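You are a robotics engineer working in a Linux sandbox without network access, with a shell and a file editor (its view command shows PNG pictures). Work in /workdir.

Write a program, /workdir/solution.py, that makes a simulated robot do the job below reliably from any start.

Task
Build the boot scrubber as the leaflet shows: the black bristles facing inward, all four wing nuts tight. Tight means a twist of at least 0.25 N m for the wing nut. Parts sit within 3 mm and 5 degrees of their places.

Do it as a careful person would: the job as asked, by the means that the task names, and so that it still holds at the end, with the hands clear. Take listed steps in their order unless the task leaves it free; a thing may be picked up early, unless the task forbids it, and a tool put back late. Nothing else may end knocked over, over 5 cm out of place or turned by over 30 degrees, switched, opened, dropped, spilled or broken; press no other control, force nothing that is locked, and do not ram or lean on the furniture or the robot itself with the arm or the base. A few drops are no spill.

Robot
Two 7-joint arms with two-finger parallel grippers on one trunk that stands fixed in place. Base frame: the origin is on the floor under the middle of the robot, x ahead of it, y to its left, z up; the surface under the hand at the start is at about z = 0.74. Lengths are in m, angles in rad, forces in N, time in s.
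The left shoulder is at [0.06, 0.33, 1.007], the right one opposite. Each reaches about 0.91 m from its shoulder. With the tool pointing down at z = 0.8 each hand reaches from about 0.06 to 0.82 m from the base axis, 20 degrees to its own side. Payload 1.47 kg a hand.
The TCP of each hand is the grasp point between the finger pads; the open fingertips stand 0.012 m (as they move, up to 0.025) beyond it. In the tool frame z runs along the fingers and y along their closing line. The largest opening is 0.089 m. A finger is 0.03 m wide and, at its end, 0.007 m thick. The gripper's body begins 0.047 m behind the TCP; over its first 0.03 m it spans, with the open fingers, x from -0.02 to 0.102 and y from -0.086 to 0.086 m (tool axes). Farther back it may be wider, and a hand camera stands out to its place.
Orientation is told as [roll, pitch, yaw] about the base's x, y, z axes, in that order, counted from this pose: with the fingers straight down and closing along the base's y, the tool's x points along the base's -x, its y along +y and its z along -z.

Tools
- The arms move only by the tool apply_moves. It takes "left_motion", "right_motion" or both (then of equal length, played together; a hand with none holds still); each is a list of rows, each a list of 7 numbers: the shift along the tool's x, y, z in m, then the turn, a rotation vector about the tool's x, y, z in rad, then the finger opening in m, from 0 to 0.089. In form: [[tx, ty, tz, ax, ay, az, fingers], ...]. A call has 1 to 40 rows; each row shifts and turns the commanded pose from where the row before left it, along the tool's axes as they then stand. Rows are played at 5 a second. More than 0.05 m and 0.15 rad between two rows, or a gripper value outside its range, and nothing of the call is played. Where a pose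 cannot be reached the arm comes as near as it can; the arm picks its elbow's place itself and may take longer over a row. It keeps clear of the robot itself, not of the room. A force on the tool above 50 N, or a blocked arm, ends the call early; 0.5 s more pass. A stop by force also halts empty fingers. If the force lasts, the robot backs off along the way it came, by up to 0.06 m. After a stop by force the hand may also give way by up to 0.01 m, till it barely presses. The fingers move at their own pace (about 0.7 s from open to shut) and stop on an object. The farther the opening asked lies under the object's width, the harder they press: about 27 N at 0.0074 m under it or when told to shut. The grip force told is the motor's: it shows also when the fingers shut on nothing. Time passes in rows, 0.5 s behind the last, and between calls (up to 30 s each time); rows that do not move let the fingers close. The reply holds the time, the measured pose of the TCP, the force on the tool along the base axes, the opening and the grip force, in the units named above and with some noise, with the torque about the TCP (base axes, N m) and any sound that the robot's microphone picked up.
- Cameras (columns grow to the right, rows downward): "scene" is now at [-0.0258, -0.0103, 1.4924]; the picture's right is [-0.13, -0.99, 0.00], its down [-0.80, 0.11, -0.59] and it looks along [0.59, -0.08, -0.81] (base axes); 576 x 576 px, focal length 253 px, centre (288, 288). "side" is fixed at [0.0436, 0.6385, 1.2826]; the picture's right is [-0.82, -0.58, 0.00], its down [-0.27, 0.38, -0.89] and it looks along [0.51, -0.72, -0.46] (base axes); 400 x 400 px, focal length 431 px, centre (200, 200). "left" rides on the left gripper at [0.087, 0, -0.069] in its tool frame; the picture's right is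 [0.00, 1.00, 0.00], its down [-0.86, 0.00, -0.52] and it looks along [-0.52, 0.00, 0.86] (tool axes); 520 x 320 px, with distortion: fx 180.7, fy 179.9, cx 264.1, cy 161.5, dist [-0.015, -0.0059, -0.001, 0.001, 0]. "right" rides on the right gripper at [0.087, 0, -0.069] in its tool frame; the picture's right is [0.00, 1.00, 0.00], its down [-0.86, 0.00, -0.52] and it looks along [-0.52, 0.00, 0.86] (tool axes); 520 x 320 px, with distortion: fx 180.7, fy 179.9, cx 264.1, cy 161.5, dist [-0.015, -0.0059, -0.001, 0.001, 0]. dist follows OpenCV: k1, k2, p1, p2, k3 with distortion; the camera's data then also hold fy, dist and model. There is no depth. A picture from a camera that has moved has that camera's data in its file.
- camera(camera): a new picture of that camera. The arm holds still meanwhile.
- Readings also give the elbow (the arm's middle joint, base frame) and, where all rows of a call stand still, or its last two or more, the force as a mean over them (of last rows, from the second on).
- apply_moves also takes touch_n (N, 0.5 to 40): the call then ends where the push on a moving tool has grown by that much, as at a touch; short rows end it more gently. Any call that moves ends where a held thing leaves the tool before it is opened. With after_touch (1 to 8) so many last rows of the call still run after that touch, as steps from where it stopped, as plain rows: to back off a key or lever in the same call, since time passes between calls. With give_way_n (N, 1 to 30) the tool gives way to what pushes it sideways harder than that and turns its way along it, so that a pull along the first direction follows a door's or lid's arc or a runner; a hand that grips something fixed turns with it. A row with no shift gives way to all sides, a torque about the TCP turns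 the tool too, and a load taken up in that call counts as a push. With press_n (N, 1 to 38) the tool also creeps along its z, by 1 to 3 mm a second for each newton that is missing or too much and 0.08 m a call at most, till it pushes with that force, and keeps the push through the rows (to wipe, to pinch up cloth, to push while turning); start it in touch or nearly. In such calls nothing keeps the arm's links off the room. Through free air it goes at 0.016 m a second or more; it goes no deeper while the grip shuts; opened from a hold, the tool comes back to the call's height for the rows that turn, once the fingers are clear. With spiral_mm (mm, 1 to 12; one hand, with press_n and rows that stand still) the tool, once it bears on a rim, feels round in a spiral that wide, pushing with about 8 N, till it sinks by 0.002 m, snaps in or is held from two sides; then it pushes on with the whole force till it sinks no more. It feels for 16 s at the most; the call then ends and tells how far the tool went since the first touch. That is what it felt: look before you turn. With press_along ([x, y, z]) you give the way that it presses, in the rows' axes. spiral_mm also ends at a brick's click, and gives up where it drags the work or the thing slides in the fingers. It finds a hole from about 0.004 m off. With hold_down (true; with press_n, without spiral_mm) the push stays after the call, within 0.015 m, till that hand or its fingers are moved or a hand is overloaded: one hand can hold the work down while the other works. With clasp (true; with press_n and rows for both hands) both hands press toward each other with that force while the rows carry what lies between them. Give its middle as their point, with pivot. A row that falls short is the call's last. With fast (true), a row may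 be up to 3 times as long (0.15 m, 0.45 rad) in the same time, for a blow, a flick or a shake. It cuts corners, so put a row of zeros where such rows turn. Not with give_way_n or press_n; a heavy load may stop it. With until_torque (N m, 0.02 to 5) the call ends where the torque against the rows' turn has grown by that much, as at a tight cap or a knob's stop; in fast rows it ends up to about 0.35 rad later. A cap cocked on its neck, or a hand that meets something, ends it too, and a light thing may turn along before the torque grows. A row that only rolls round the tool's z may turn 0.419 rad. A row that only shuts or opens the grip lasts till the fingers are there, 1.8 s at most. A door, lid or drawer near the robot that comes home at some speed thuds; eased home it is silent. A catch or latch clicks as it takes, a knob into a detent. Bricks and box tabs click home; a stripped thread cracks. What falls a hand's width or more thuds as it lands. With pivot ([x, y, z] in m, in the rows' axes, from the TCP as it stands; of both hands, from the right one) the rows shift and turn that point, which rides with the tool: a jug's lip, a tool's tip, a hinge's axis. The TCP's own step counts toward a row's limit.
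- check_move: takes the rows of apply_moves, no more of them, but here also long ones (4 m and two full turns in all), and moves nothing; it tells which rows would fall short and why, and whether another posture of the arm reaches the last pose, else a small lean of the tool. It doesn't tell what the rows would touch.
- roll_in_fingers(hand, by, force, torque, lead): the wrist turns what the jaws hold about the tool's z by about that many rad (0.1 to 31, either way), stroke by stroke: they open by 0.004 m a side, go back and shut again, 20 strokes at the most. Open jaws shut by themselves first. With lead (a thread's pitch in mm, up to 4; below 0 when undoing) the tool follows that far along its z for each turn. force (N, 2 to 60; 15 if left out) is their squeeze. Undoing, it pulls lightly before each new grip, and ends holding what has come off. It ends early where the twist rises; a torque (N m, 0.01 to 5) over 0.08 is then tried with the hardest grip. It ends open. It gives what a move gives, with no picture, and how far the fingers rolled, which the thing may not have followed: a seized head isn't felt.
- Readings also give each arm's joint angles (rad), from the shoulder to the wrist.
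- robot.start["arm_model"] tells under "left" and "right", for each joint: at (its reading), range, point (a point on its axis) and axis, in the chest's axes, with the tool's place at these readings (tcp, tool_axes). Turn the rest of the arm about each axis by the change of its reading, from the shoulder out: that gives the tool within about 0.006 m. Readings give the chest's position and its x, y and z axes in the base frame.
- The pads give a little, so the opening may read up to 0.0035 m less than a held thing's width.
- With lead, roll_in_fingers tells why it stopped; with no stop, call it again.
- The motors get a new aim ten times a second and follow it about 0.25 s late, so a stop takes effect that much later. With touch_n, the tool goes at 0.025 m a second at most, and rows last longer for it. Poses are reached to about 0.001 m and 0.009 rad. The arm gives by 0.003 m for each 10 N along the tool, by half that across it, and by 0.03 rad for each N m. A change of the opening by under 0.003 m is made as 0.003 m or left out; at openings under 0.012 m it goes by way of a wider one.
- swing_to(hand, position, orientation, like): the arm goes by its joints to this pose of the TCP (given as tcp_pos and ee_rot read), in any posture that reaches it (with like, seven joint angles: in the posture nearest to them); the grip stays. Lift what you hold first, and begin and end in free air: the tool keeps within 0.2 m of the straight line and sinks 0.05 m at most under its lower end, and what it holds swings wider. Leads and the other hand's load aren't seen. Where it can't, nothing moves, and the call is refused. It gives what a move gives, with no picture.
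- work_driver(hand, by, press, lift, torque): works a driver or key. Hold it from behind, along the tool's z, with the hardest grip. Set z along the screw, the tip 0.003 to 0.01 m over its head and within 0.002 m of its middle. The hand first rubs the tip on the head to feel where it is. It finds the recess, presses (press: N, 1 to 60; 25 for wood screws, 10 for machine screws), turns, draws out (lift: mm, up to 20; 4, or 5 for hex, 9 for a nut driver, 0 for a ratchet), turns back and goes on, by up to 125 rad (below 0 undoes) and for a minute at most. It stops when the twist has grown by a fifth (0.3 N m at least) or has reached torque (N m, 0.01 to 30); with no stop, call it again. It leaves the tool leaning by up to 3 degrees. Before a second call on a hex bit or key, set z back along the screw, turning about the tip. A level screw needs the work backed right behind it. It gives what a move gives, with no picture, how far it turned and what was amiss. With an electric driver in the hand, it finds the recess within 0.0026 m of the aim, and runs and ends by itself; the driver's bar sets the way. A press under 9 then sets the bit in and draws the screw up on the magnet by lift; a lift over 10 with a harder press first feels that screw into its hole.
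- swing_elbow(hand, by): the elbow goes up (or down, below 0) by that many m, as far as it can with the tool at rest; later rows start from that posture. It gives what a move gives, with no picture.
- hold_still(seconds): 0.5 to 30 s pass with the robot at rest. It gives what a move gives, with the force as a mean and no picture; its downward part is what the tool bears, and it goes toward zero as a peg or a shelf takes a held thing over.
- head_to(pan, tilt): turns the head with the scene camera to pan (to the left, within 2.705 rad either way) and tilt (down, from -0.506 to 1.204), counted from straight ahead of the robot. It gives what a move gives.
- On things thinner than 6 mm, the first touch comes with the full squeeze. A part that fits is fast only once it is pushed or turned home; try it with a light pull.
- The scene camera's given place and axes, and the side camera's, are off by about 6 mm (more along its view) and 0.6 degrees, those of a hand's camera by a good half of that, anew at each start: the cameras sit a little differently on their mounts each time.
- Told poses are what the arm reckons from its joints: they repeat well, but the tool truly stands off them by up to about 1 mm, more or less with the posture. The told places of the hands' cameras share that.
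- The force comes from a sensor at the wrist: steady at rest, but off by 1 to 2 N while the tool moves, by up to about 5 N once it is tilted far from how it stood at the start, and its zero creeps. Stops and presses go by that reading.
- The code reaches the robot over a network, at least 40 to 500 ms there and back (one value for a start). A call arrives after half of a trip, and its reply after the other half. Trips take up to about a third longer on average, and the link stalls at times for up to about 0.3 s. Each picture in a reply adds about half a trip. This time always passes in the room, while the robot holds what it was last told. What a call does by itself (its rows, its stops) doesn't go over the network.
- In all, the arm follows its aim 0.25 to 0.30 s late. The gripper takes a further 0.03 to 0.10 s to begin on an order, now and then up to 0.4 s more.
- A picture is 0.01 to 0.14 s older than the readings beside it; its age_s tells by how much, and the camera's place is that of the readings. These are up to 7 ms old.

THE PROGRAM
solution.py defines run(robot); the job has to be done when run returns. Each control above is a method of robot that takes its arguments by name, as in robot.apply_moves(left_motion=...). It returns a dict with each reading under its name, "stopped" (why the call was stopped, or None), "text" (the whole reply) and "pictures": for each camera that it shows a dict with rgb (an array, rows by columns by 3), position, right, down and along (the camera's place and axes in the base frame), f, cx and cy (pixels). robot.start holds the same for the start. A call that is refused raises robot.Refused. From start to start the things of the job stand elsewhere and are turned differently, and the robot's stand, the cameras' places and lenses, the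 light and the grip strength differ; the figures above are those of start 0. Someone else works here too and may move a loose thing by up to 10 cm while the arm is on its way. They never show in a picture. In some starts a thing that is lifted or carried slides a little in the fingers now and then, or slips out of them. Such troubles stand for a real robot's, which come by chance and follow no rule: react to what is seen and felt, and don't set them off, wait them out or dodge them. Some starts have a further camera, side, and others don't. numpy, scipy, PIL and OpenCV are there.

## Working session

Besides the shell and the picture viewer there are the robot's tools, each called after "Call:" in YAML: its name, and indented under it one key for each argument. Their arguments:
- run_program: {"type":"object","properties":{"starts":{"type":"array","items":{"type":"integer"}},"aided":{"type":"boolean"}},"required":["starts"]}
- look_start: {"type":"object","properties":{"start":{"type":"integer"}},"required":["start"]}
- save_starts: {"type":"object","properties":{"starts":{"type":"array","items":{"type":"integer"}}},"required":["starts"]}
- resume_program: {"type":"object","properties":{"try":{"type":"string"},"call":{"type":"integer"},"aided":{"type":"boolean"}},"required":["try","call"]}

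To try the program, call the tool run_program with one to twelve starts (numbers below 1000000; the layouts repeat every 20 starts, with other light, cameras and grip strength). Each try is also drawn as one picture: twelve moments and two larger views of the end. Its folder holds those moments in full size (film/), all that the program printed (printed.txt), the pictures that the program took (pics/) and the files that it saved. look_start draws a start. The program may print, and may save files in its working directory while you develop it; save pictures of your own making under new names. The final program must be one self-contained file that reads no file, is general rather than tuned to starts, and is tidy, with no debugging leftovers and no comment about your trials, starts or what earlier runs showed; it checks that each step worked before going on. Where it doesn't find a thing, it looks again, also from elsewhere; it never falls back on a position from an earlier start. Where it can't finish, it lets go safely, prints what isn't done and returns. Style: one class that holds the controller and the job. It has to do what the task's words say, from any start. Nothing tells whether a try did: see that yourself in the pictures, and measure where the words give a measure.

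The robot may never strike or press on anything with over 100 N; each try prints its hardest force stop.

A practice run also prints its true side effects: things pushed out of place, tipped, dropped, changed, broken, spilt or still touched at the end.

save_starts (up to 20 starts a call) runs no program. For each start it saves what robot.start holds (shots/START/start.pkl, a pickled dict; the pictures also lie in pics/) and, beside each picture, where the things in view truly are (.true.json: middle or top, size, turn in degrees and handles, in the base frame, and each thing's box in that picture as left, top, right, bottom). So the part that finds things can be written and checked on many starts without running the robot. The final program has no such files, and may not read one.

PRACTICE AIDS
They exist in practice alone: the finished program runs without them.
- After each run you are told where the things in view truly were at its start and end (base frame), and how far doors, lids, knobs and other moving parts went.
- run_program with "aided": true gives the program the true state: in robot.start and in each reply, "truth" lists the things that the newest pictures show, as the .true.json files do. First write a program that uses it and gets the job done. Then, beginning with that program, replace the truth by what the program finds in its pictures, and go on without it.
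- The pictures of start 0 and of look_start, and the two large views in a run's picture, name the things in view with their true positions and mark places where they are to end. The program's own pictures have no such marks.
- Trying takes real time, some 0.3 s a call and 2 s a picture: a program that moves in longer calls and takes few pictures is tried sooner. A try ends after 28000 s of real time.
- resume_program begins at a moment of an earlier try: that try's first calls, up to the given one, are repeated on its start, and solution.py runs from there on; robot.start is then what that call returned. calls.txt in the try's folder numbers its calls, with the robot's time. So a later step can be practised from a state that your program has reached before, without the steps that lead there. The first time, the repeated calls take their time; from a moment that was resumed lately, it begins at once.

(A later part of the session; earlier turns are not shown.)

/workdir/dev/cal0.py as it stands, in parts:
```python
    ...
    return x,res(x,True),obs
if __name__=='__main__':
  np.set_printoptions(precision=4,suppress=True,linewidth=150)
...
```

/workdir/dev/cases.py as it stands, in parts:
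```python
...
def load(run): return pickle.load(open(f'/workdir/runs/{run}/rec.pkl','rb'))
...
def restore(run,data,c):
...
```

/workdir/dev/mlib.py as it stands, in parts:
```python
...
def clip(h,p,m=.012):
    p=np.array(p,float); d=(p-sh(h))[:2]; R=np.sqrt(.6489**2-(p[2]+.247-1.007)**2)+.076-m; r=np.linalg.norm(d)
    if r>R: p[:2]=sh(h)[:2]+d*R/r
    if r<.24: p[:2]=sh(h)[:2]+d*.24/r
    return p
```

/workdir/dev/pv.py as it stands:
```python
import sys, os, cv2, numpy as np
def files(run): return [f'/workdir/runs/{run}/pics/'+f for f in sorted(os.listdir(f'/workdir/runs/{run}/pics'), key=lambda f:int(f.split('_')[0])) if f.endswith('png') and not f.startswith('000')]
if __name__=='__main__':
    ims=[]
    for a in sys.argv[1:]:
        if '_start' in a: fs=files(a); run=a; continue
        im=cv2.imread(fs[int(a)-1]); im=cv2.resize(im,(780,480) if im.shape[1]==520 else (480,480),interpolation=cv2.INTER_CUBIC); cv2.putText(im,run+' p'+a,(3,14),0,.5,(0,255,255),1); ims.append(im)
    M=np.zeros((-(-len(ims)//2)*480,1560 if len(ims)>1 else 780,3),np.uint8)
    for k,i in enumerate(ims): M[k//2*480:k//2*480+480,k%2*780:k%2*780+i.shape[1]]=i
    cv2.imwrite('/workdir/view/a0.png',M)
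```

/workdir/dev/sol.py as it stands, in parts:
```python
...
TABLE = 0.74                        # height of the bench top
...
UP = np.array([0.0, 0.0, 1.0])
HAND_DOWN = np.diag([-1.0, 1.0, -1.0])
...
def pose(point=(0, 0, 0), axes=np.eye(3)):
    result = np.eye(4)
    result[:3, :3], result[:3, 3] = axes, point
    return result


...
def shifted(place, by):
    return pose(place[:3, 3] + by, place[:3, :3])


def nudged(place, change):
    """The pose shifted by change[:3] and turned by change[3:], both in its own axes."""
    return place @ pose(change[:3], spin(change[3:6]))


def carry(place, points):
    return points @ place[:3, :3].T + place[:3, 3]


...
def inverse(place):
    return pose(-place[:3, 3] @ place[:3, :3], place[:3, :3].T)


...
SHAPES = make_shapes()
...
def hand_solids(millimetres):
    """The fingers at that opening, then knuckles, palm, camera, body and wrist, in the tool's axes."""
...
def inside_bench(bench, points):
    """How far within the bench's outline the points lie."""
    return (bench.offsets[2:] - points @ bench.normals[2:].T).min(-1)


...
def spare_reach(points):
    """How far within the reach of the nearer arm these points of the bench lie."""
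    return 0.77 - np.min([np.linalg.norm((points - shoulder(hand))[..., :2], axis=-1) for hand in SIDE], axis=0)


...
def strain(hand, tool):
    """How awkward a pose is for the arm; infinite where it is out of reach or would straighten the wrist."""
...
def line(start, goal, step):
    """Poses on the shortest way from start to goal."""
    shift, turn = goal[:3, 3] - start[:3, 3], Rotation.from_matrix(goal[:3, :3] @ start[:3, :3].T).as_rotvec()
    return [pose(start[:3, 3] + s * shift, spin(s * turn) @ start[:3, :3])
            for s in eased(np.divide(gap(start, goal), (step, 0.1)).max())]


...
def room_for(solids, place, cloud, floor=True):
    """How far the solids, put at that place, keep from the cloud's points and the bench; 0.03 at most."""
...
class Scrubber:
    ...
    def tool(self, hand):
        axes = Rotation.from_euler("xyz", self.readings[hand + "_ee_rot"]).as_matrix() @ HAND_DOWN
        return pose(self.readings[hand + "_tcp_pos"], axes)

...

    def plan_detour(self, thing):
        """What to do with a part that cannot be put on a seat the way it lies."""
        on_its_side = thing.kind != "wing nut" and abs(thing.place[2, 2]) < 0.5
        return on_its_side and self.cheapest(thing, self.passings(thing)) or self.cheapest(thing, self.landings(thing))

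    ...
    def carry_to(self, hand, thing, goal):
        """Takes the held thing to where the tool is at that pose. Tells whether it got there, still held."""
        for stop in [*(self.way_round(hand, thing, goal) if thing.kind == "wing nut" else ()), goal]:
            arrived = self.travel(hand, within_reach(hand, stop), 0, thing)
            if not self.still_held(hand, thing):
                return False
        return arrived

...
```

```bash
cd /workdir/dev; grep -l "ax1" ../runs/0[12]*/log.txt | while read f; do grep -H "> pick wing nut.*ax1" $f | cut -c1-260; done; cat cases.py
```

```text
../runs/012_start2/log.txt: 525 p105   1007   > pick wing nut<0.5186 -0.0314 0.8159 y171.6 t45.9> plan(right c7.9 seatNone ax1 off0 w0.017 op0.024 gc3.1 <0.5388 -0.0330 0.8494 y176.0 t157.2> tw0.5 -> <0.5323 -0.1500 0.7725 y0.0 t157.5> tw3.4)
../runs/013_start11/log.txt: 144 p 36    250  > pick wing nut<0.4046 -0.0211 0.7404 y-27.2 t0.0> plan(right c1.8 seatNone ax1 w0.018 op0.032 gc0.2 <0.4074 -0.0226 0.7714 y152.8 t168.5> tw1.1 -> <0.4500 0.1218 0.7710 y90.0 t168.5> tw2.4)
../runs/013_start4/log.txt:  62 p 26    152  > pick wing nut<0.3245 -0.2955 0.7489 y-6.8 t0.0> plan(right c0.7 seatNone ax1 w0.018 op0.032 gc0.0 <0.3245 -0.2955 0.7778 y-6.8 t180.0> tw3.4 -> <0.3250 -0.4750 0.7690 y0.0 t180.0> tw2.6)
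../runs/013_start6/log.txt:  49 p 20    122  > pick wing nut<0.4252 -0.3663 0.7443 y-156.1 t34.6> plan(right c2.1 seatNone ax1 w0.018 op0.032 gc0.6 <0.4065 -0.3691 0.7715 y20.5 t166.5> tw2.7 -> <0.4501 -0.4500 0.7732 y-150.0 t157.5> tw5.3)
../runs/013_start6/log.txt:  93 p 32    208  > pick wing nut<0.5439 -0.2670 0.7406 y45.0 t0.0> plan(right c0.3 seatNone ax1 w0.018 op0.032 gc0.0 <0.5439 -0.2670 0.7695 y45.0 t180.0> tw2.5 -> <0.5500 -0.3750 0.7690 y0.0 t180.0> tw3.1)
../runs/015_start46/log.txt: 415 p 78    868   > pick wing nut<0.4246 -0.3658 0.7439 y23.6 t34.9> plan(right c2.2 seatNone ax1 w0.018 op0.032 gc0.6 <0.4057 -0.3676 0.7711 y19.6 t165.8> tw2.7 -> <0.4499 -0.4500 0.7732 y0.0 t157.5> tw2.9)
../runs/015_start49/log.txt: 503 p 84   1005   > pick wing nut<0.3776 -0.3647 0.7461 y162.3 t38.2> plan(right c2.0 seatNone ax1 w0.018 op0.032 gc0.4 <0.3934 -0.3646 0.7727 y-15.2 t156.0> tw3.3 -> <0.4479 -0.3786 0.7707 y60.0 t165.3> tw1.8)
../runs/015_start55/log.txt: 582 p116   1180   > pick wing nut<0.4383 -0.1069 0.7634 y1.5 t164.8> plan(right c13.7 seatNone ax1 w0.019 op0.033 gc1.4 <0.4277 -0.1078 0.7788 y-177.1 t180.0> tw0.5 -> <0.4997 -0.1581 0.7802 y-87.1 t180.0> tw5.0)
../runs/015_start55/log.txt: 619 p124   1277   > pick wing nut<0.5005 -0.1496 0.7610 y91.7 t180.0> plan(right c12.0 seatNone ax1 w0.018 op0.032 gc0.0 <0.5005 -0.1496 0.7663 y-88.3 t180.0> tw5.1 -> <0.5000 -0.1500 0.7663 y-88.3 t180.0> tw5.1)
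../runs/015_start55/log.txt: 637 p128   1316   > pick wing nut<0.5000 -0.1497 0.7603 y92.6 t179.8> plan(right c12.0 seatNone ax1 w0.018 op0.032 gc0.0 <0.5000 -0.1497 0.7656 y-87.4 t179.9> tw5.1 -> <0.5000 -0.1500 0.7664 y-87.4 t179.9> tw5.1)
../runs/015_start55/log.txt: 655 p132   1353   > pick wing nut<0.5000 -0.1493 0.7603 y92.9 t179.7> plan(right c12.0 seatNone ax1 w0.018 op0.032 gc0.0 <0.5001 -0.1494 0.7657 y-87.1 t179.8> tw5.1 -> <0.5001 -0.1500 0.7664 y-87.1 t179.8> tw5.0)
../runs/015_start55/log.txt: 675 p136   1394   > pick wing nut<0.4999 -0.1491 0.7602 y93.2 t179.7> plan(right c12.0 seatNone ax1 w0.018 op0.032 gc0.0 <0.4999 -0.1491 0.7655 y-86.8 t179.9> tw5.0 -> <0.5000 -0.1500 0.7664 y-86.8 t179.9> tw5.0)
../runs/015_start55/log.txt: 715 p144   1478   > pick wing nut<0.5002 -0.1494 0.7601 y93.3 t179.8> plan(right c12.0 seatNone ax1 w0.018 op0.032 gc0.0 <0.5002 -0.1495 0.7654 y-86.7 t179.9> tw5.0 -> <0.5000 -0.1500 0.7664 y-86.7 t179.9> tw5.0)
../runs/015_start55/log.txt: 735 p148   1524   > pick wing nut<0.4999 -0.1507 0.7605 y93.7 t179.5> plan(right c12.0 seatNone ax1 w0.018 op0.032 gc0.0 <0.5000 -0.1508 0.7657 y-86.3 t179.8> tw5.0 -> <0.5001 -0.1500 0.7664 y-86.3 t179.8> tw5.0)
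../runs/015_start55/log.txt: 753 p152   1566   > pick wing nut<0.5000 -0.1480 0.7600 y92.3 t179.4> plan(right c12.0 seatNone ax1 w0.018 op0.032 gc0.0 <0.5000 -0.1482 0.7652 y-87.7 t179.9> tw5.1 -> <0.5000 -0.1500 0.7664 y-87.7 t179.9> tw5.1)
../runs/015_start55/log.txt: 772 p156   1607   > pick wing nut<0.5002 -0.1503 0.7606 y92.9 t179.6> plan(right c12.0 seatNone ax1 w0.018 op0.032 gc0.0 <0.5002 -0.1504 0.7659 y-87.1 t179.8> tw5.0 -> <0.5000 -0.1500 0.7664 y-87.1 t179.8> tw5.1)
../runs/015_start55/log.txt: 808 p164   1686   > pick wing nut<0.5000 -0.1502 0.7604 y-87.6 t179.5> plan(right c12.0 seatNone ax1 w0.018 op0.032 gc0.0 <0.5000 -0.1503 0.7656 y-87.6 t179.8> tw5.1 -> <0.5000 -0.1500 0.7664 y-87.6 t179.8> tw5.1)
../runs/017_start46/log.txt: 409 p 74    857   > pick wing nut<0.4247 -0.3664 0.7437 y23.6 t35.1> plan(right c2.2 seatNone ax1 w0.018 op0.032 gc0.6 <0.4058 -0.3683 0.7708 y19.7 t165.8> tw2.7 -> <0.4500 -0.4500 0.7732 y0.0 t157.3> tw2.9)
../runs/017_start58/log.txt: 987 p200   1737   > pick wing nut<0.4936 0.1986 0.7426 y-87.9 t0.0> plan(left c2.0 seatNone ax1 w0.018 op0.032 gc0.2 <0.4935 0.2018 0.7736 y92.1 t168.5> tw4.9 -> <0.5016 0.2528 0.7710 y60.0 t168.5> tw4.3)
../runs/018_start78/log.txt: 549 p 88   1066   > pick wing nut<0.4470 -0.4103 0.7402 y-163.0 t0.0> plan(right c3.7 seatNone ax1 w0.018 op0.032 gc0.0 <0.4470 -0.4103 0.7691 y17.0 t180.0> tw2.6 -> <0.5250 -0.1250 0.7690 y-60.0 t180.0> tw4.6)
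../runs/018_start78/log.txt: 623 p105   1205   > pick wing nut<0.5113 -0.1146 0.7404 y89.4 t0.0> plan(left c3.7 seatNone ax1 w0.018 op0.032 gc0.2 <0.5113 -0.1178 0.7714 y-90.6 t168.5> tw2.4 -> <0.5282 0.2500 0.7710 y-0.0 t168.5> tw3.3)
../runs/019_start65/log.txt: 614 p103   1512   > pick wing nut<0.4204 0.1032 0.7997 y18.9 t41.3> plan(left c6.1 seatNone ax1 w0.018 op0.032 gc0.7 <0.4309 0.0973 0.8296 y7.9 t166.3> tw3.9 -> <0.4355 0.2561 0.7698 y-150.0 t140.7> tw0.5)
../runs/022_start80/log.txt: 457 p 90   1010   > pick wing nut<0.4530 -0.0190 0.8078 y107.1 t130.7> plan(left c27.0 seatNone ax1 w0.018 op0.025 gc2.7 <0.4498 -0.0084 0.8278 y83.9 t162.5> tw5.4 -> <0.5041 0.1349 0.7779 y-6.1 t152.2> tw3.2)
../runs/022_start80/log.txt: 479 p 93   1052   > pick wing nut<0.4559 -0.0207 0.8110 y116.2 t125.9> plan(left c23.7 seatNone ax1 w0.020 op0.034 gc2.4 <0.4630 -0.0094 0.8230 y89.1 t169.7> tw5.3 -> <0.4985 0.1284 0.7720 y89.1 t180.0> tw5.1)
../runs/022_start80/log.txt: 498 p 96   1107   > pick wing nut<0.4562 -0.0225 0.8066 y124.2 t121.4> plan(left c24.5 seatNone ax1 w0.020 op0.034 gc1.7 <0.4624 -0.0099 0.8160 y92.9 t169.7> tw5.4 -> <0.4985 0.1286 0.7690 y92.9 t180.0> tw5.2)
../runs/022_start80/log.txt: 514 p 99   1150   > pick wing nut<0.4549 -0.0228 0.8064 y133.2 t122.8> plan(left c29.2 seatNone ax1 w0.008 op0.015 gc4.3 <0.4459 -0.0372 0.8335 y-66.5 t148.6> tw2.9 -> <0.5222 0.1366 0.7837 y83.5 t140.1> tw4.7)
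../runs/022_start80/log.txt: 537 p102   1188   > pick wing nut<0.4520 -0.0244 0.8148 y126.2 t127.0> plan(left c23.5 seatNone ax1 w0.020 op0.034 gc2.4 <0.4566 -0.0120 0.8264 y-78.8 t169.7> tw2.4 -> <0.4979 0.1280 0.7720 y-78.8 t180.0> tw2.2)
../runs/022_start80/log.txt: 550 p105   1228   > pick wing nut<0.4502 -0.0241 0.8118 y144.1 t120.7> plan(left c30.6 seatNone ax1 w0.014 op0.021 gc4.1 <0.4314 -0.0200 0.8423 y-64.8 t150.8> tw3.0 -> <0.5207 0.1178 0.7857 y85.2 t140.9> tw4.9)
../runs/022_start80/log.txt: 567 p108   1264   > pick wing nut<0.4523 -0.0243 0.8111 y139.0 t121.7> plan(left c30.8 seatNone ax1 w0.007 op0.014 gc4.1 <0.4372 -0.0335 0.8393 y-67.6 t148.0> tw2.9 -> <0.5246 0.1302 0.7827 y82.4 t138.0> tw4.8)
../runs/022_start80/log.txt: 585 p111   1292   > pick wing nut<0.4522 -0.0231 0.8133 y138.3 t123.1> plan(left c30.1 seatNone ax1 w0.011 op0.018 gc4.1 <0.4385 -0.0322 0.8413 y-66.9 t149.3> tw2.9 -> <0.5234 0.1308 0.7829 y83.1 t139.4> tw4.8)
../runs/022_start80/log.txt: 610 p114   1332   > pick wing nut<0.4518 -0.0237 0.8138 y132.2 t128.0> plan(left c27.2 seatNone ax1 w0.018 op0.025 gc3.4 <0.4477 -0.0279 0.8357 y-68.0 t159.6> tw2.8 -> <0.5128 0.1315 0.7798 y82.0 t150.2> tw4.8)
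../runs/022_start80/log.txt: 628 p117   1363   > pick wing nut<0.4519 -0.0230 0.8145 y136.2 t127.4> plan(left c27.8 seatNone ax1 w0.018 op0.025 gc2.7 <0.4488 -0.0263 0.8314 y-65.0 t156.2> tw2.9 -> <0.5111 0.1314 0.7757 y85.0 t146.6> tw4.9)
../runs/022_start80/log.txt: 650 p120   1404   > pick wing nut<0.4525 -0.0231 0.8140 y133.1 t128.4> plan(left c27.6 seatNone ax1 w0.018 op0.025 gc2.9 <0.4428 -0.0251 0.8426 y-61.0 t151.2> tw2.9 -> <0.5164 0.1256 0.7864 y89.0 t143.2> tw4.8)
../runs/022_start80/log.txt: 672 p123   1449   > pick wing nut<0.4526 -0.0222 0.8061 y137.5 t120.5> plan(left c26.5 seatNone ax1 w0.020 op0.034 gc3.3 <0.4572 -0.0134 0.8236 y-74.7 t164.6> tw2.6 -> <0.5006 0.1238 0.7770 y15.3 t168.5> tw3.8)
../runs/022_start80/log.txt: 695 p126   1494   > pick wing nut<0.4531 -0.0219 0.8072 y130.4 t129.9> plan(left c25.4 seatNone ax1 w0.020 op0.034 gc3.1 <0.4560 -0.0083 0.8260 y-72.1 t164.6> tw2.6 -> <0.4951 0.1217 0.7794 y17.9 t168.5> tw3.8)
../runs/022_start80/log.txt: 717 p129   1545   > pick wing nut<0.4530 -0.0229 0.8068 y106.6 t132.4> plan(left c24.7 seatNone ax1 w0.018 op0.032 gc2.8 <0.4542 -0.0118 0.8241 y-85.0 t179.1> tw2.4 -> <0.4962 0.1280 0.7782 y-85.0 t168.8> tw2.1)
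../runs/022_start80/log.txt: 739 p132   1595   > pick wing nut<0.4563 -0.0271 0.8041 y104.4 t124.4> plan(left c25.3 seatNone ax1 w0.018 op0.032 gc2.8 <0.4588 -0.0148 0.8212 y91.7 t178.7> tw5.4 -> <0.4972 0.1286 0.7776 y91.7 t171.0> tw5.2)
../runs/022_start80/log.txt: 758 p135   1653   > pick wing nut<0.4574 -0.0279 0.8086 y114.2 t128.0> plan(left c23.9 seatNone ax1 w0.018 op0.032 gc2.1 <0.4580 -0.0159 0.8230 y-78.8 t179.6> tw2.5 -> <0.4966 0.1279 0.7751 y-78.8 t169.3> tw2.3)
../runs/022_start80/log.txt: 774 p138   1705   > pick wing nut<0.4580 -0.0269 0.8095 y114.6 t128.6> plan(right c24.2 seatNone ax1 w0.018 op0.032 gc2.1 <0.4581 -0.0153 0.8250 y98.5 t176.3> tw2.1 -> <0.5207 -0.2471 0.7758 y98.5 t166.0> tw1.6)
../runs/022_start80/log.txt: 797 p141   1756   > pick wing nut<0.4606 -0.0299 0.8100 y125.9 t126.5> plan(left c24.5 seatNone ax1 w0.020 op0.034 gc2.4 <0.4642 -0.0170 0.8211 y-76.2 t169.7> tw2.5 -> <0.4981 0.1281 0.7720 y-76.2 t180.0> tw2.2)
../runs/022_start80/log.txt: 816 p144   1806   > pick wing nut<0.4574 -0.0269 0.8123 y133.8 t119.1> plan(left c26.1 seatNone ax1 w0.018 op0.025 gc2.7 <0.4491 -0.0155 0.8342 y-83.1 t158.9> tw2.6 -> <0.5122 0.1227 0.7782 y96.9 t148.6> tw5.2)
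../runs/022_start80/log.txt: 840 p147   1848   > pick wing nut<0.4599 -0.0277 0.8123 y120.3 t122.3> plan(left c23.0 seatNone ax1 w0.020 op0.034 gc1.7 <0.4662 -0.0153 0.8213 y91.8 t169.7> tw5.4 -> <0.4987 0.1286 0.7690 y91.8 t180.0> tw5.2)
../runs/022_start80/log.txt: 861 p150   1906   > pick wing nut<0.4584 -0.0307 0.8099 y121.2 t125.0> plan(left c24.1 seatNone ax1 w0.020 op0.034 gc1.7 <0.4638 -0.0183 0.8184 y96.1 t169.7> tw5.5 -> <0.4984 0.1284 0.7690 y96.1 t180.0> tw5.3)
../runs/022_start80/log.txt: 881 p153   1963   > pick wing nut<0.4595 -0.0285 0.8144 y124.6 t126.9> plan(right c23.0 seatNone ax1 w0.020 op0.034 gc1.7 <0.4593 -0.0172 0.8238 y98.6 t180.0> tw2.1 -> <0.5229 -0.2469 0.7750 y98.6 t180.0> tw1.6)
../runs/022_start80/log.txt: 909 p160   2028   > pick wing nut<0.4598 -0.0297 0.8177 y126.5 t137.1> plan(left c22.2 seatNone ax1 w0.020 op0.034 gc1.0 <0.4583 -0.0207 0.8237 y-70.4 t180.0> tw2.6 -> <0.4970 0.1237 0.7720 y-10.4 t180.0> tw3.4)
../runs/022_start80/log.txt: 931 p163   2079   > pick wing nut<0.4618 -0.0326 0.8166 y123.5 t144.4> plan(left c22.3 seatNone ax1 w0.020 op0.034 gc0.9 <0.4589 -0.0230 0.8301 y-66.4 t168.5> tw2.7 -> <0.4965 0.1221 0.7803 y23.6 t168.5> tw3.9)
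../runs/022_start80/log.txt: 950 p166   2130   > pick wing nut<0.4607 -0.0306 0.8180 y119.5 t143.3> plan(left c22.3 seatNone ax1 w0.020 op0.034 gc0.7 <0.4569 -0.0158 0.8229 y-71.2 t180.0> tw2.6 -> <0.4904 0.1256 0.7718 y-11.2 t180.0> tw3.4)
../runs/022_start80/log.txt: 968 p169   2178   > pick wing nut<0.4596 -0.0343 0.8147 y106.3 t152.4> plan(left c21.6 seatNone ax1 w0.020 op0.034 gc0.7 <0.4581 -0.0210 0.8260 y-79.3 t180.0> tw2.5 -> <0.4973 0.1336 0.7778 y-79.3 t180.0> tw2.2)
../runs/022_start80/log.txt: 986 p172   2235   > pick wing nut<0.4601 -0.0331 0.8163 y107.8 t156.8> plan(right c21.6 seatNone ax1 w0.019 op0.033 gc0.7 <0.4581 -0.0210 0.8278 y103.8 t180.0> tw2.0 -> <0.5220 -0.2419 0.7773 y103.8 t180.0> tw1.5)
../runs/022_start86/log.txt: 518 p 84   1020   > pick wing nut<0.4246 -0.3656 0.7455 y24.1 t33.9> plan(right c2.1 seatNone ax1 w0.018 op0.032 gc0.6 <0.4060 -0.3680 0.7728 y20.6 t166.1> tw2.7 -> <0.4496 -0.4500 0.7732 y0.0 t158.4> tw2.9)
../runs/022_start89/log.txt: 571 p113   1166   > pick wing nut<0.3776 -0.3651 0.7461 y161.3 t40.2> plan(right c2.0 seatNone ax1 w0.018 op0.032 gc0.4 <0.3939 -0.3645 0.7723 y-15.3 t155.6> tw3.3 -> <0.4500 -0.3704 0.7706 y-90.0 t163.5> tw4.8)
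../runs/022_start89/log.txt:2965 p1148   6949   > pick wing nut<0.5993 -0.0860 0.7566 y47.4 t152.6> plan(right c31.1 seatNone ax1 w0.016 op0.023 gc4.1 <0.5851 -0.1162 0.7700 y53.6 t144.3> tw2.3 -> <0.5707 -0.2251 0.7749 y83.6 t145.6> tw1.6)
../runs/022_start89/log.txt:2973 p1151   6977   > pick wing nut<0.5970 -0.0815 0.7584 y118.0 t180.0> plan(right c19.6 seatNone ax1 w0.007 op0.021 gc3.2 <0.6068 -0.1117 0.7767 y118.0 t144.3> tw1.3 -> <0.5084 -0.2025 0.7738 y6.3 t129.2> tw2.7)
../runs/022_start98/log.txt: 550 p 93   1046   > pick wing nut<0.4464 -0.4118 0.7402 y-163.5 t0.0> plan(right c4.8 seatNone ax1 w0.018 op0.032 gc0.2 <0.4433 -0.4128 0.7712 y16.5 t168.5> tw2.6 -> <0.5484 0.2472 0.7710 y60.0 t168.5> tw3.0)
../runs/022_start98/log.txt: 580 p104   1089   > pick wing nut<0.4199 -0.3247 0.7458 y-160.3 t38.5> plan(right c2.4 seatNone ax1 w0.018 op0.032 gc0.2 <0.4068 -0.3231 0.7736 y14.6 t165.4> tw3.0 -> <0.4463 -0.4436 0.7700 y120.0 t153.9> tw1.0)
../runs/023_start100/log.txt: 406 p108    839   > pick wing nut<0.6418 0.0409 0.7409 y45.8 t0.0> plan(left c2.3 seatNone ax1 w0.011 op0.025 gc0.9 <0.6445 0.0437 0.7748 y45.8 t168.5> tw4.3 -> <0.6500 0.1288 0.7739 y90.0 t168.5> tw5.0)
../runs/023_start101/log.txt: 244 p 70    488   > pick wing nut<0.6459 0.0532 0.7385 y-115.1 t0.3> plan(left c2.5 seatNone ax1 w0.008 op0.022 gc0.9 <0.6475 0.0567 0.7723 y64.9 t168.5> tw4.6 -> <0.6468 0.1231 0.7739 y-150.0 t168.8> tw0.9)
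../runs/023_start101/log.txt: 447 p107    843   > pick wing nut<0.6377 0.0647 0.7625 y48.7 t180.0> plan(left c14.5 seatNone ax1 w0.018 op0.032 gc1.6 <0.6419 0.0695 0.7787 y48.7 t168.5> tw4.3 -> <0.6563 0.1422 0.7760 y-7.4 t138.7> tw3.1)
../runs/023_start106/log.txt: 211 p 58    431   > pick wing nut<0.4916 0.0057 0.7608 y94.0 t0.0> plan(right c4.9 seatNone ax1 w0.004 op0.018 gc1.4 <0.4916 0.0057 0.7953 y94.0 t180.0> tw2.2 -> <0.5250 -0.1750 0.7745 y-0.0 t180.0> tw3.5)
../runs/023_start106/log.txt: 346 p 98    679   > pick wing nut<0.4258 -0.3689 0.7405 y26.1 t39.3> plan(right c3.1 seatNone ax1 w0.004 op0.018 gc1.3 <0.4044 -0.3689 0.7717 y19.6 t163.8> tw2.8 -> <0.4534 -0.4500 0.7777 y-0.0 t153.6> tw2.9)
../runs/023_start112/log.txt: 301 p 80    687   > pick wing nut<0.3150 -0.1296 0.7410 y-153.1 t0.2> plan(right c2.0 seatNone ax1 w0.018 op0.032 gc0.0 <0.3150 -0.1295 0.7699 y-153.1 t179.9> tw0.2 -> <0.3750 -0.2251 0.7690 y-90.0 t179.8> tw5.0)
../runs/023_start112/log.txt: 420 p108    936   > pick wing nut<0.4893 -0.1714 0.7403 y52.4 t0.1> plan(right c2.9 seatNone ax1 w0.004 op0.018 gc1.1 <0.4842 -0.1779 0.7749 y52.4 t157.1> tw2.4 -> <0.5041 -0.2322 0.7747 y120.0 t157.1> tw1.1)
../runs/023_start118/log.txt: 407 p107    867   > pick wing nut<0.4987 0.2021 0.7417 y82.6 t0.2> plan(left c1.0 seatNone ax1 w0.018 op0.032 gc0.0 <0.4987 0.2020 0.7707 y82.6 t179.9> tw4.9 -> <0.5500 0.2500 0.7690 y0.0 t179.8> tw3.3)
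../runs/023_start118/log.txt: 550 p143   1179   > pick wing nut<0.7088 -0.0768 0.7616 y10.5 t179.0> plan(right c14.0 seatNone ax1 w0.018 op0.032 gc1.4 <0.7086 -0.0767 0.7758 y10.5 t179.6> tw3.3 -> <0.6924 -0.1640 0.7744 y150.6 t140.0> tw0.6)
../runs/024_start129/log.txt: 503 p 84    983   > pick wing nut<0.3779 -0.3654 0.7456 y-17.9 t39.1> plan(right c2.0 seatNone ax1 w0.018 op0.032 gc0.4 <0.3939 -0.3651 0.7720 y-15.1 t155.9> tw3.3 -> <0.4457 -0.3750 0.7707 y0.0 t164.5> tw3.0)
../runs/026_start146/log.txt: 513 p 84   1077   > pick wing nut<0.4243 -0.3650 0.7453 y23.9 t34.3> plan(right c2.1 seatNone ax1 w0.018 op0.032 gc0.6 <0.4059 -0.3684 0.7727 y21.0 t167.0> tw2.7 -> <0.4499 -0.4500 0.7732 y-0.0 t157.7> tw2.9)
../runs/026_start146/log.txt: 530 p 88   1114   > pick wing nut<0.4499 -0.4494 0.7400 y0.0 t0.2> plan(right c2.9 seatNone ax1 w0.018 op0.032 gc0.0 <0.4499 -0.4495 0.7690 y0.0 t179.9> tw2.8 -> <0.4750 -0.1500 0.7690 y-90.0 t179.8> tw5.1)
../runs/026_start149/log.txt: 507 p 90    934   > pick wing nut<0.3780 -0.3644 0.7452 y-16.6 t38.9> plan(right c2.0 seatNone ax1 w0.018 op0.032 gc0.4 <0.3939 -0.3649 0.7717 y-14.4 t156.4> tw3.3 -> <0.4456 -0.3750 0.7707 y0.0 t164.4> tw3.0)
import pickle,sys,copy,numpy as np
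sys.path.insert(0,'/workdir/dev')
import sol
from sol import *
from PIL import Image
import pv
np.set_printoptions(precision=4,suppress=True,linewidth=200)
class Fake:
    Refused=type('R',(Exception,),{})
    def __init__(s,st): s.start=st
    def check_move(s,**k): return {'text':''}
def load(run): return pickle.load(open(f'/workdir/runs/{run}/rec.pkl','rb'))
def view_of(run,rec,v,corr):
    pics=[(a,b) for n,k,r in rec if isinstance(r,dict) for a,b in r['pictures'].items()]
    name,p=pics[v.pic-1]; F=pv.files(run); p=dict(p,rgb=np.array(Image.open(F[v.pic-1+len(F)-len(pics)]).convert('RGB')))
    w=make_view(p,corr[name]); w.name=name
    if v.tool is not None: mask_hand(w,v.tool,v.width)
    return w
def restore(run,data,c):
    st,rec,_=data; job=Scrubber(Fake(st)); job.readings=dict(c['read']); job.things=copy.deepcopy(c['things']); job.bench=c['bench']; job.corrections=c['corr']
    job.frame=next(t for t in job.things if t.kind=='frame'); job.frame_sure=True
    def fix(x):
        if isinstance(x,Record) and hasattr(x,'pic'): return view_of(run,rec,x,c['corr'])
        if isinstance(x,Record) and hasattr(x,'kind'): return next((t for t in job.things if t.kind==x.kind and np.allclose(t.place,x.place)),x)
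        if isinstance(x,list): return [fix(i) for i in x]
        return x
    return job,fix(c['args'])
def sh(x): return 'None' if x is None else f'<{x[0,3]:.4f} {x[1,3]:.4f} {x[2,3]:.4f} y{np.degrees(np.arctan2(x[1,0],x[0,0])):.0f} t{np.degrees(tilt(x)):.0f}>'
```

```bash
cd /workdir/dev; cat > t_edge.py <<'EOF'
from cases import *
import glob,os,re
def tool_of(r,h): return pose(r[h+'_tcp_pos'],Rotation.from_euler('xyz',r[h+'_ee_rot']).as_matrix()@HAND_DOWN)
rng=np.random.default_rng(0); R=np.exp(0.6*rng.standard_normal(600)); A=rng.uniform(0,2*np.pi,600); D=np.c_[np.cos(A),np.sin(A),0*A]
tot=[]
for run in sorted(glob.glob('/workdir/runs/02[46]_*')):
    run=os.path.basename(run); st,rec,cs=load(run); bench=cs[-1]['bench']
    L=open(f'/workdir/runs/{run}/log.txt').read().split('\n'); spans=[]; n0=None
    for l in L:
        if 'pick = True  wing nut' in l: n0=int(l.split()[0])
        if n0 and 'carry_to =' in l and 'wing nut' in l: spans.append((n0,int(l.split()[0]))); n0=None
    out=[]
    for a,b in spans:
        pts=[]
        for i in range(a,b):
            n,k,r=rec[i]
            if n!='apply_moves': continue
            h='left' if 'left_motion' in k else 'right'
            prev=next(q for _,_,q in rec[i-1::-1] if isinstance(q,dict) and h+'_tcp_pos' in q); T=tool_of(prev,h)
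            for row in k[h+'_motion']: T=nudged(T,np.array(row[:6])); pts.append(T[:3,3]-UP*0.03)
        if not pts: continue
        pts=np.array(pts); m=inside_bench(bench,pts); hh=pts[:,2]-TABLE
        p=np.array([(inside_bench(bench,q+D*(R*(0.012+0.5*z))[:,None])<0).mean() for q,z in zip(pts,hh)])
        out.append(f'm{m[0]*100:.0f}/{m.min()*100:.0f} n{len(pts)} p{p.mean():.2f}'); tot.append(p.mean())
    print(run,' | '.join(out))
print(np.mean(tot))
EOF
python t_edge.py
```

```text
024_start121 m4/4 n14 p0.15 | m4/4 n15 p0.15 | m25/25 n23 p0.00 | m11/11 n34 p0.00
024_start122 m5/5 n16 p0.06 | m25/25 n18 p0.01 | m4/4 n20 p0.15 | m12/12 n35 p0.00
024_start124 m7/7 n18 p0.07 | m13/13 n28 p0.00 | m18/17 n20 p0.00 | m18/17 n22 p0.02 | m3/3 n22 p0.12 | m10/10 n37 p0.00
024_start125 m4/4 n14 p0.14 | m22/22 n22 p0.01 | m15/15 n45 p0.00 | m17/17 n22 p0.00 | m24/24 n37 p0.00
024_start127 m16/15 n18 p0.03 | m18/18 n24 p0.01 | m3/3 n27 p0.15 | m7/7 n31 p0.08
024_start129 m5/5 n16 p0.10 | m22/22 n22 p0.01 | m17/7 n40 p0.08 | m12/12 n16 p0.00 | m18/7 n45 p0.06
024_start131 m4/4 n15 p0.14 | m7/7 n20 p0.03 | m14/14 n24 p0.02 | m2/2 n63 p0.11 | m8/8 n27 p0.02
024_start133 m21/21 n19 p0.01 | m24/9 n23 p0.05 | m14/8 n46 p0.02 | m9/9 n35 p0.01
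024_start134 m6/6 n24 p0.12 | m2/2 n24 p0.20 | m8/8 n18 p0.05 | m4/4 n40 p0.02
024_start135 m14/14 n30 p0.00 | m18/17 n29 p0.00 | m17/17 n17 p0.02 | m2/2 n24 p0.16 | m16/9 n40 p0.06 | m7/7 n22 p0.04
024_start137 m36/28 n18 p0.00 | m1/1 n21 p0.32 | m19/4 n29 p0.14 | m3/3 n30 p0.04
024_start139 m9/9 n17 p0.04 | m3/3 n19 p0.10 | m29/29 n20 p0.00 | m1/1 n41 p0.14
026_start140 m2/2 n14 p0.29 | m9/9 n28 p0.01 | m34/27 n12 p0.00 | m3/3 n25 p0.29
026_start141 m4/4 n13 p0.14 | m4/4 n15 p0.15 | m25/25 n23 p0.00 | m11/11 n34 p0.00
026_start142 m5/5 n16 p0.06 | m25/25 n18 p0.01 | m4/4 n20 p0.15 | m12/12 n35 p0.00
026_start143 m5/5 n18 p0.05 | m15/15 n23 p0.01 | m3/3 n25 p0.14 | m7/7 n43 p0.03
026_start144 m7/7 n18 p0.07 | m13/13 n28 p0.00 | m18/17 n19 p0.00 | m17/17 n22 p0.03 | m3/3 n33 p0.10 | m10/10 n21 p0.03
026_start145 m4/4 n14 p0.13 | m23/23 n22 p0.01 | m16/16 n45 p0.00 | m17/17 n39 p0.00
026_start146 m17/14 n17 p0.03 | m13/13 n26 p0.02 | m2/2 n23 p0.17 | m4/4 n16 p0.05 | m8/8 n24 p0.01 | m10/6 n39 p0.13
026_start147 m17/15 n18 p0.02 | m18/18 n24 p0.01 | m3/3 n26 p0.14 | m7/7 n31 p0.08
026_start148 m28/28 n17 p0.00 | m10/8 n26 p0.11 | m3/3 n35 p0.02 | m6/6 n21 p0.15
026_start149 m5/5 n16 p0.10 | m22/22 n22 p0.01 | m17/7 n40 p0.08 | m12/12 n16 p0.00 | m18/7 n45 p0.07
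026_start150 m3/3 n13 p0.21 | m22/22 n22 p0.01 | m3/3 n45 p0.03 | m12/12 n62 p0.00 | m18/18 n19 p0.00 | m19/19 n36 p0.00
026_start151 m4/4 n15 p0.14 | m7/7 n19 p0.03 | m16/13 n35 p0.03 | m3/3 n61 p0.10 | m7/7 n21 p0.02
0.06075935537575538
```

```bash
cd /workdir/dev; cat > t_roll.py <<'EOF'
from cases import *
import glob,os,re
for run in sorted(glob.glob('/workdir/runs/01[5-8]_*')+glob.glob('/workdir/runs/02[246]_*')):
    run=os.path.basename(run)
    if not os.path.exists(f'/workdir/runs/{run}/log.txt'): continue
    L=open(f'/workdir/runs/{run}/log.txt').read().split('\n'); data=None
    for i,l in enumerate(L):
        if ('carry_to = False' in l or ('insert = False' in l and 'carry_to = False' not in L[i-1])) and 'wing nut' in l and ' 0.7400 ' in l:
            try: data=data or load(run)
            except Exception: continue
            n=int(l.split()[0]); name,k,r=next(q for q in data[1][n-1::-1] if q[0]=='apply_moves'); h='left' if 'left_motion' in k else 'right'
            p=np.array(r[h+'_tcp_pos']); nx=next((q for q in L[i:] if 'track = True  wing nut' in q),None)
            q=np.array([*map(float,re.search(r'nut<(\S+) (\S+) (\S+)',nx).groups())]) if nx else p*np.nan
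            print(run,n,'height %.0f'%(1e3*(p[2]-0.77)),'roll %.0f'%(1e3*np.linalg.norm((q-p)[:2])),'z %.0f'%(1e3*(q[2]-0.74)))
EOF
python t_roll.py; grep -n "apply_moves" ../runs/029_start158/calls.txt | grep -i "left the" | head
```

```text
015_start55 506 height 53 roll 29 z -1
015_start55 520 height 149 roll 115 z 23
017_start58 570 height 150 roll 104 z 21
017_start58 594 height 51 roll 91 z 8
018_start78 632 height 153 roll nan z nan
022_start80 214 height 61 roll 36 z -0
022_start84 328 height 53 roll 8 z 9
022_start89 448 height 140 roll 58 z 8
022_start89 466 height 65 roll 4 z 10
022_start89 598 height 58 roll 46 z 0
022_start98 558 height 129 roll 90 z 6
022_start99 320 height 151 roll 125 z 10
024_start125 680 height 85 roll 67 z 0
026_start150 623 height 39 roll 30 z 0
```

```bash
cd /workdir/dev; cp -r src src_v9; grep -n "def inside_bench" -A6 src/*.py; cat > t_risk.py <<'EOF'
from cases import *
import glob,os,time,sys,cv2
from multiprocessing import Pool
rng=np.random.default_rng(0); N=800; R=np.exp(0.5*rng.standard_normal(N)); A=rng.uniform(0,2*np.pi,N); D=np.c_[np.cos(A),np.sin(A),0*A]
class Sim(Fake):
    def __init__(s,job): s.job=job; s.pts=[]; s.calls=0
    def apply_moves(s,**k):
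        h='left' if 'left_motion' in k else 'right'; T=s.job.tool(h); s.calls+=1
        for row in k[h+'_motion']: T=nudged(T,np.array(row[:6])); s.pts.append(T)
        s.pts+= [T]*4
        return {h+'_tcp_pos':T[:3,3],h+'_ee_rot':Rotation.from_matrix(T[:3,:3]@HAND_DOWN).as_euler('xyz'),'stopped':None,'text':''}
def one(run):
    data=load(run); st,rec,cs=data; out=[]; im=np.full((400,500,3),255,np.uint8); px=lambda p:(int(250-p[1]*400),int(400-p[0]*400))
    for c in cs:
        if c['name'] not in('insert','plan_detour') or c['args'][0].kind!='wing nut' or c['name']=='plan_detour' and not c['result']: continue
        job,args=restore(run,data,c); thing=args[0]; job.robot=sim=Sim(job)
        if c['name']=='insert':
            plan=args[1]; hand=plan.hand; goal=job.frame.place@shifted(plan.local,UP*0.041)@inverse(thing.hold)
        else:
            plan=c['result']; hand=plan.hand; thing.hold,thing.width=plan.grasp.hold,plan.grasp.width; goal=shifted(plan.poses[-1],UP*0.035); T=shifted(plan.grasp.tool,UP*0.02)
            job.readings.update({hand+'_tcp_pos':T[:3,3],hand+'_ee_rot':Rotation.from_matrix(T[:3,:3]@HAND_DOWN).as_euler('xyz'),hand+'_width':thing.width})
        t0=time.process_time(); ok=job.carry_to(hand,thing,goal); cpu=time.process_time()-t0
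        P=np.array([(T@thing.hold)[:3,3] for T in sim.pts]); back=inverse(job.frame.place); off=[]; fr=[]
        for q in P:
            land=q+D*(R*0.68*(q[2]-TABLE))[:,None]
            off.append(((inside_bench(job.bench,land)<0)|(spare_reach(land)<0)).mean())
            fr.append((abs(carry(back,land)[:,:2]+(0.01,0))<(0.10,0.115)).all(1).mean())
        cloud=job.cloud(thing); sol_=hand_solids(round(1000*thing.width))
        room=min(min(room_for(sol_,T,cloud),room_for(SHAPES['wing nut'].hull,T@thing.hold,cloud)) for T in sim.pts)
        out.append((len(P),np.sum(off),np.mean(off),np.sum(fr),np.mean(fr),cpu,room,ok,sim.calls,max(strain(hand,T) for T in sim.pts)<np.inf))
        for a,b in zip(P,P[1:]): z=np.clip((a[2]-TABLE)/0.16,0,1); cv2.line(im,px(a),px(b),(0,int(200*(1-z)),int(255*z)),2)
    for t in job.things:
        for s in SHAPES[t.kind].solids: cv2.polylines(im,[cv2.convexHull(np.array([px(q) for q in carry(t.place,s.corners)]))],True,(120,120,120))
    cv2.polylines(im,[cv2.convexHull(np.array([px(q) for q in job.bench.corners]))],True,(200,0,0)); cv2.putText(im,run[-3:],(5,90),0,0.6,(0,0,0))
    return out,im[70:350]
if __name__=='__main__':
    runs=[os.path.basename(r) for r in sorted(glob.glob('/workdir/runs/026_*')+glob.glob('/workdir/runs/024_start13[3-9]')+glob.glob('/workdir/runs/022_start98')+glob.glob('/workdir/runs/027_start132'))]
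    res=Pool(4).map(one,runs); O=np.array([o for r,_ in res for o in r],float)
    print(len(runs),len(O),'rows %.1f off sum %.2f mean %.3f | frame sum %.2f mean %.3f | cpu %.2f'%tuple(O[:,:6].mean(0)),'max cpu %.1f min room %.4f ok %.2f calls %.1f reach %.2f'%(O[:,5].max(),O[:,6].min(),*O[:,7:].mean(0)))
    ims=[i for _,i in res]; ims+=[ims[0]*0]*(-len(ims)%4)
    cv2.imwrite('/workdir/view/%s.png'%sys.argv[1],np.vstack([np.hstack(ims[i:i+4]) for i in range(0,len(ims),4)]))
EOF
nproc; time python t_risk.py way_old
```

```text
src/30_search.py:199:def inside_bench(bench, points):
src/30_search.py-200-    """How far within the bench's outline the points lie."""
src/30_search.py-201-    return (bench.offsets[2:] - points @ bench.normals[2:].T).min(-1)
src/30_search.py-202-
src/30_search.py-203-
src/30_search.py-204-def find_bench(view):
src/30_search.py-205-    """The bench top as a solid: the rectangle round the wood-coloured part of its plane."""
2
19 90 rows 33.2 off sum 2.31 mean 0.072 | frame sum 4.60 mean 0.140 | cpu 0.10 max cpu 0.2 min room 0.0090 ok 1.00 calls 1.6 reach 0.93
real	0m8.803s
user	0m16.105s
sys	0m0.173s
```

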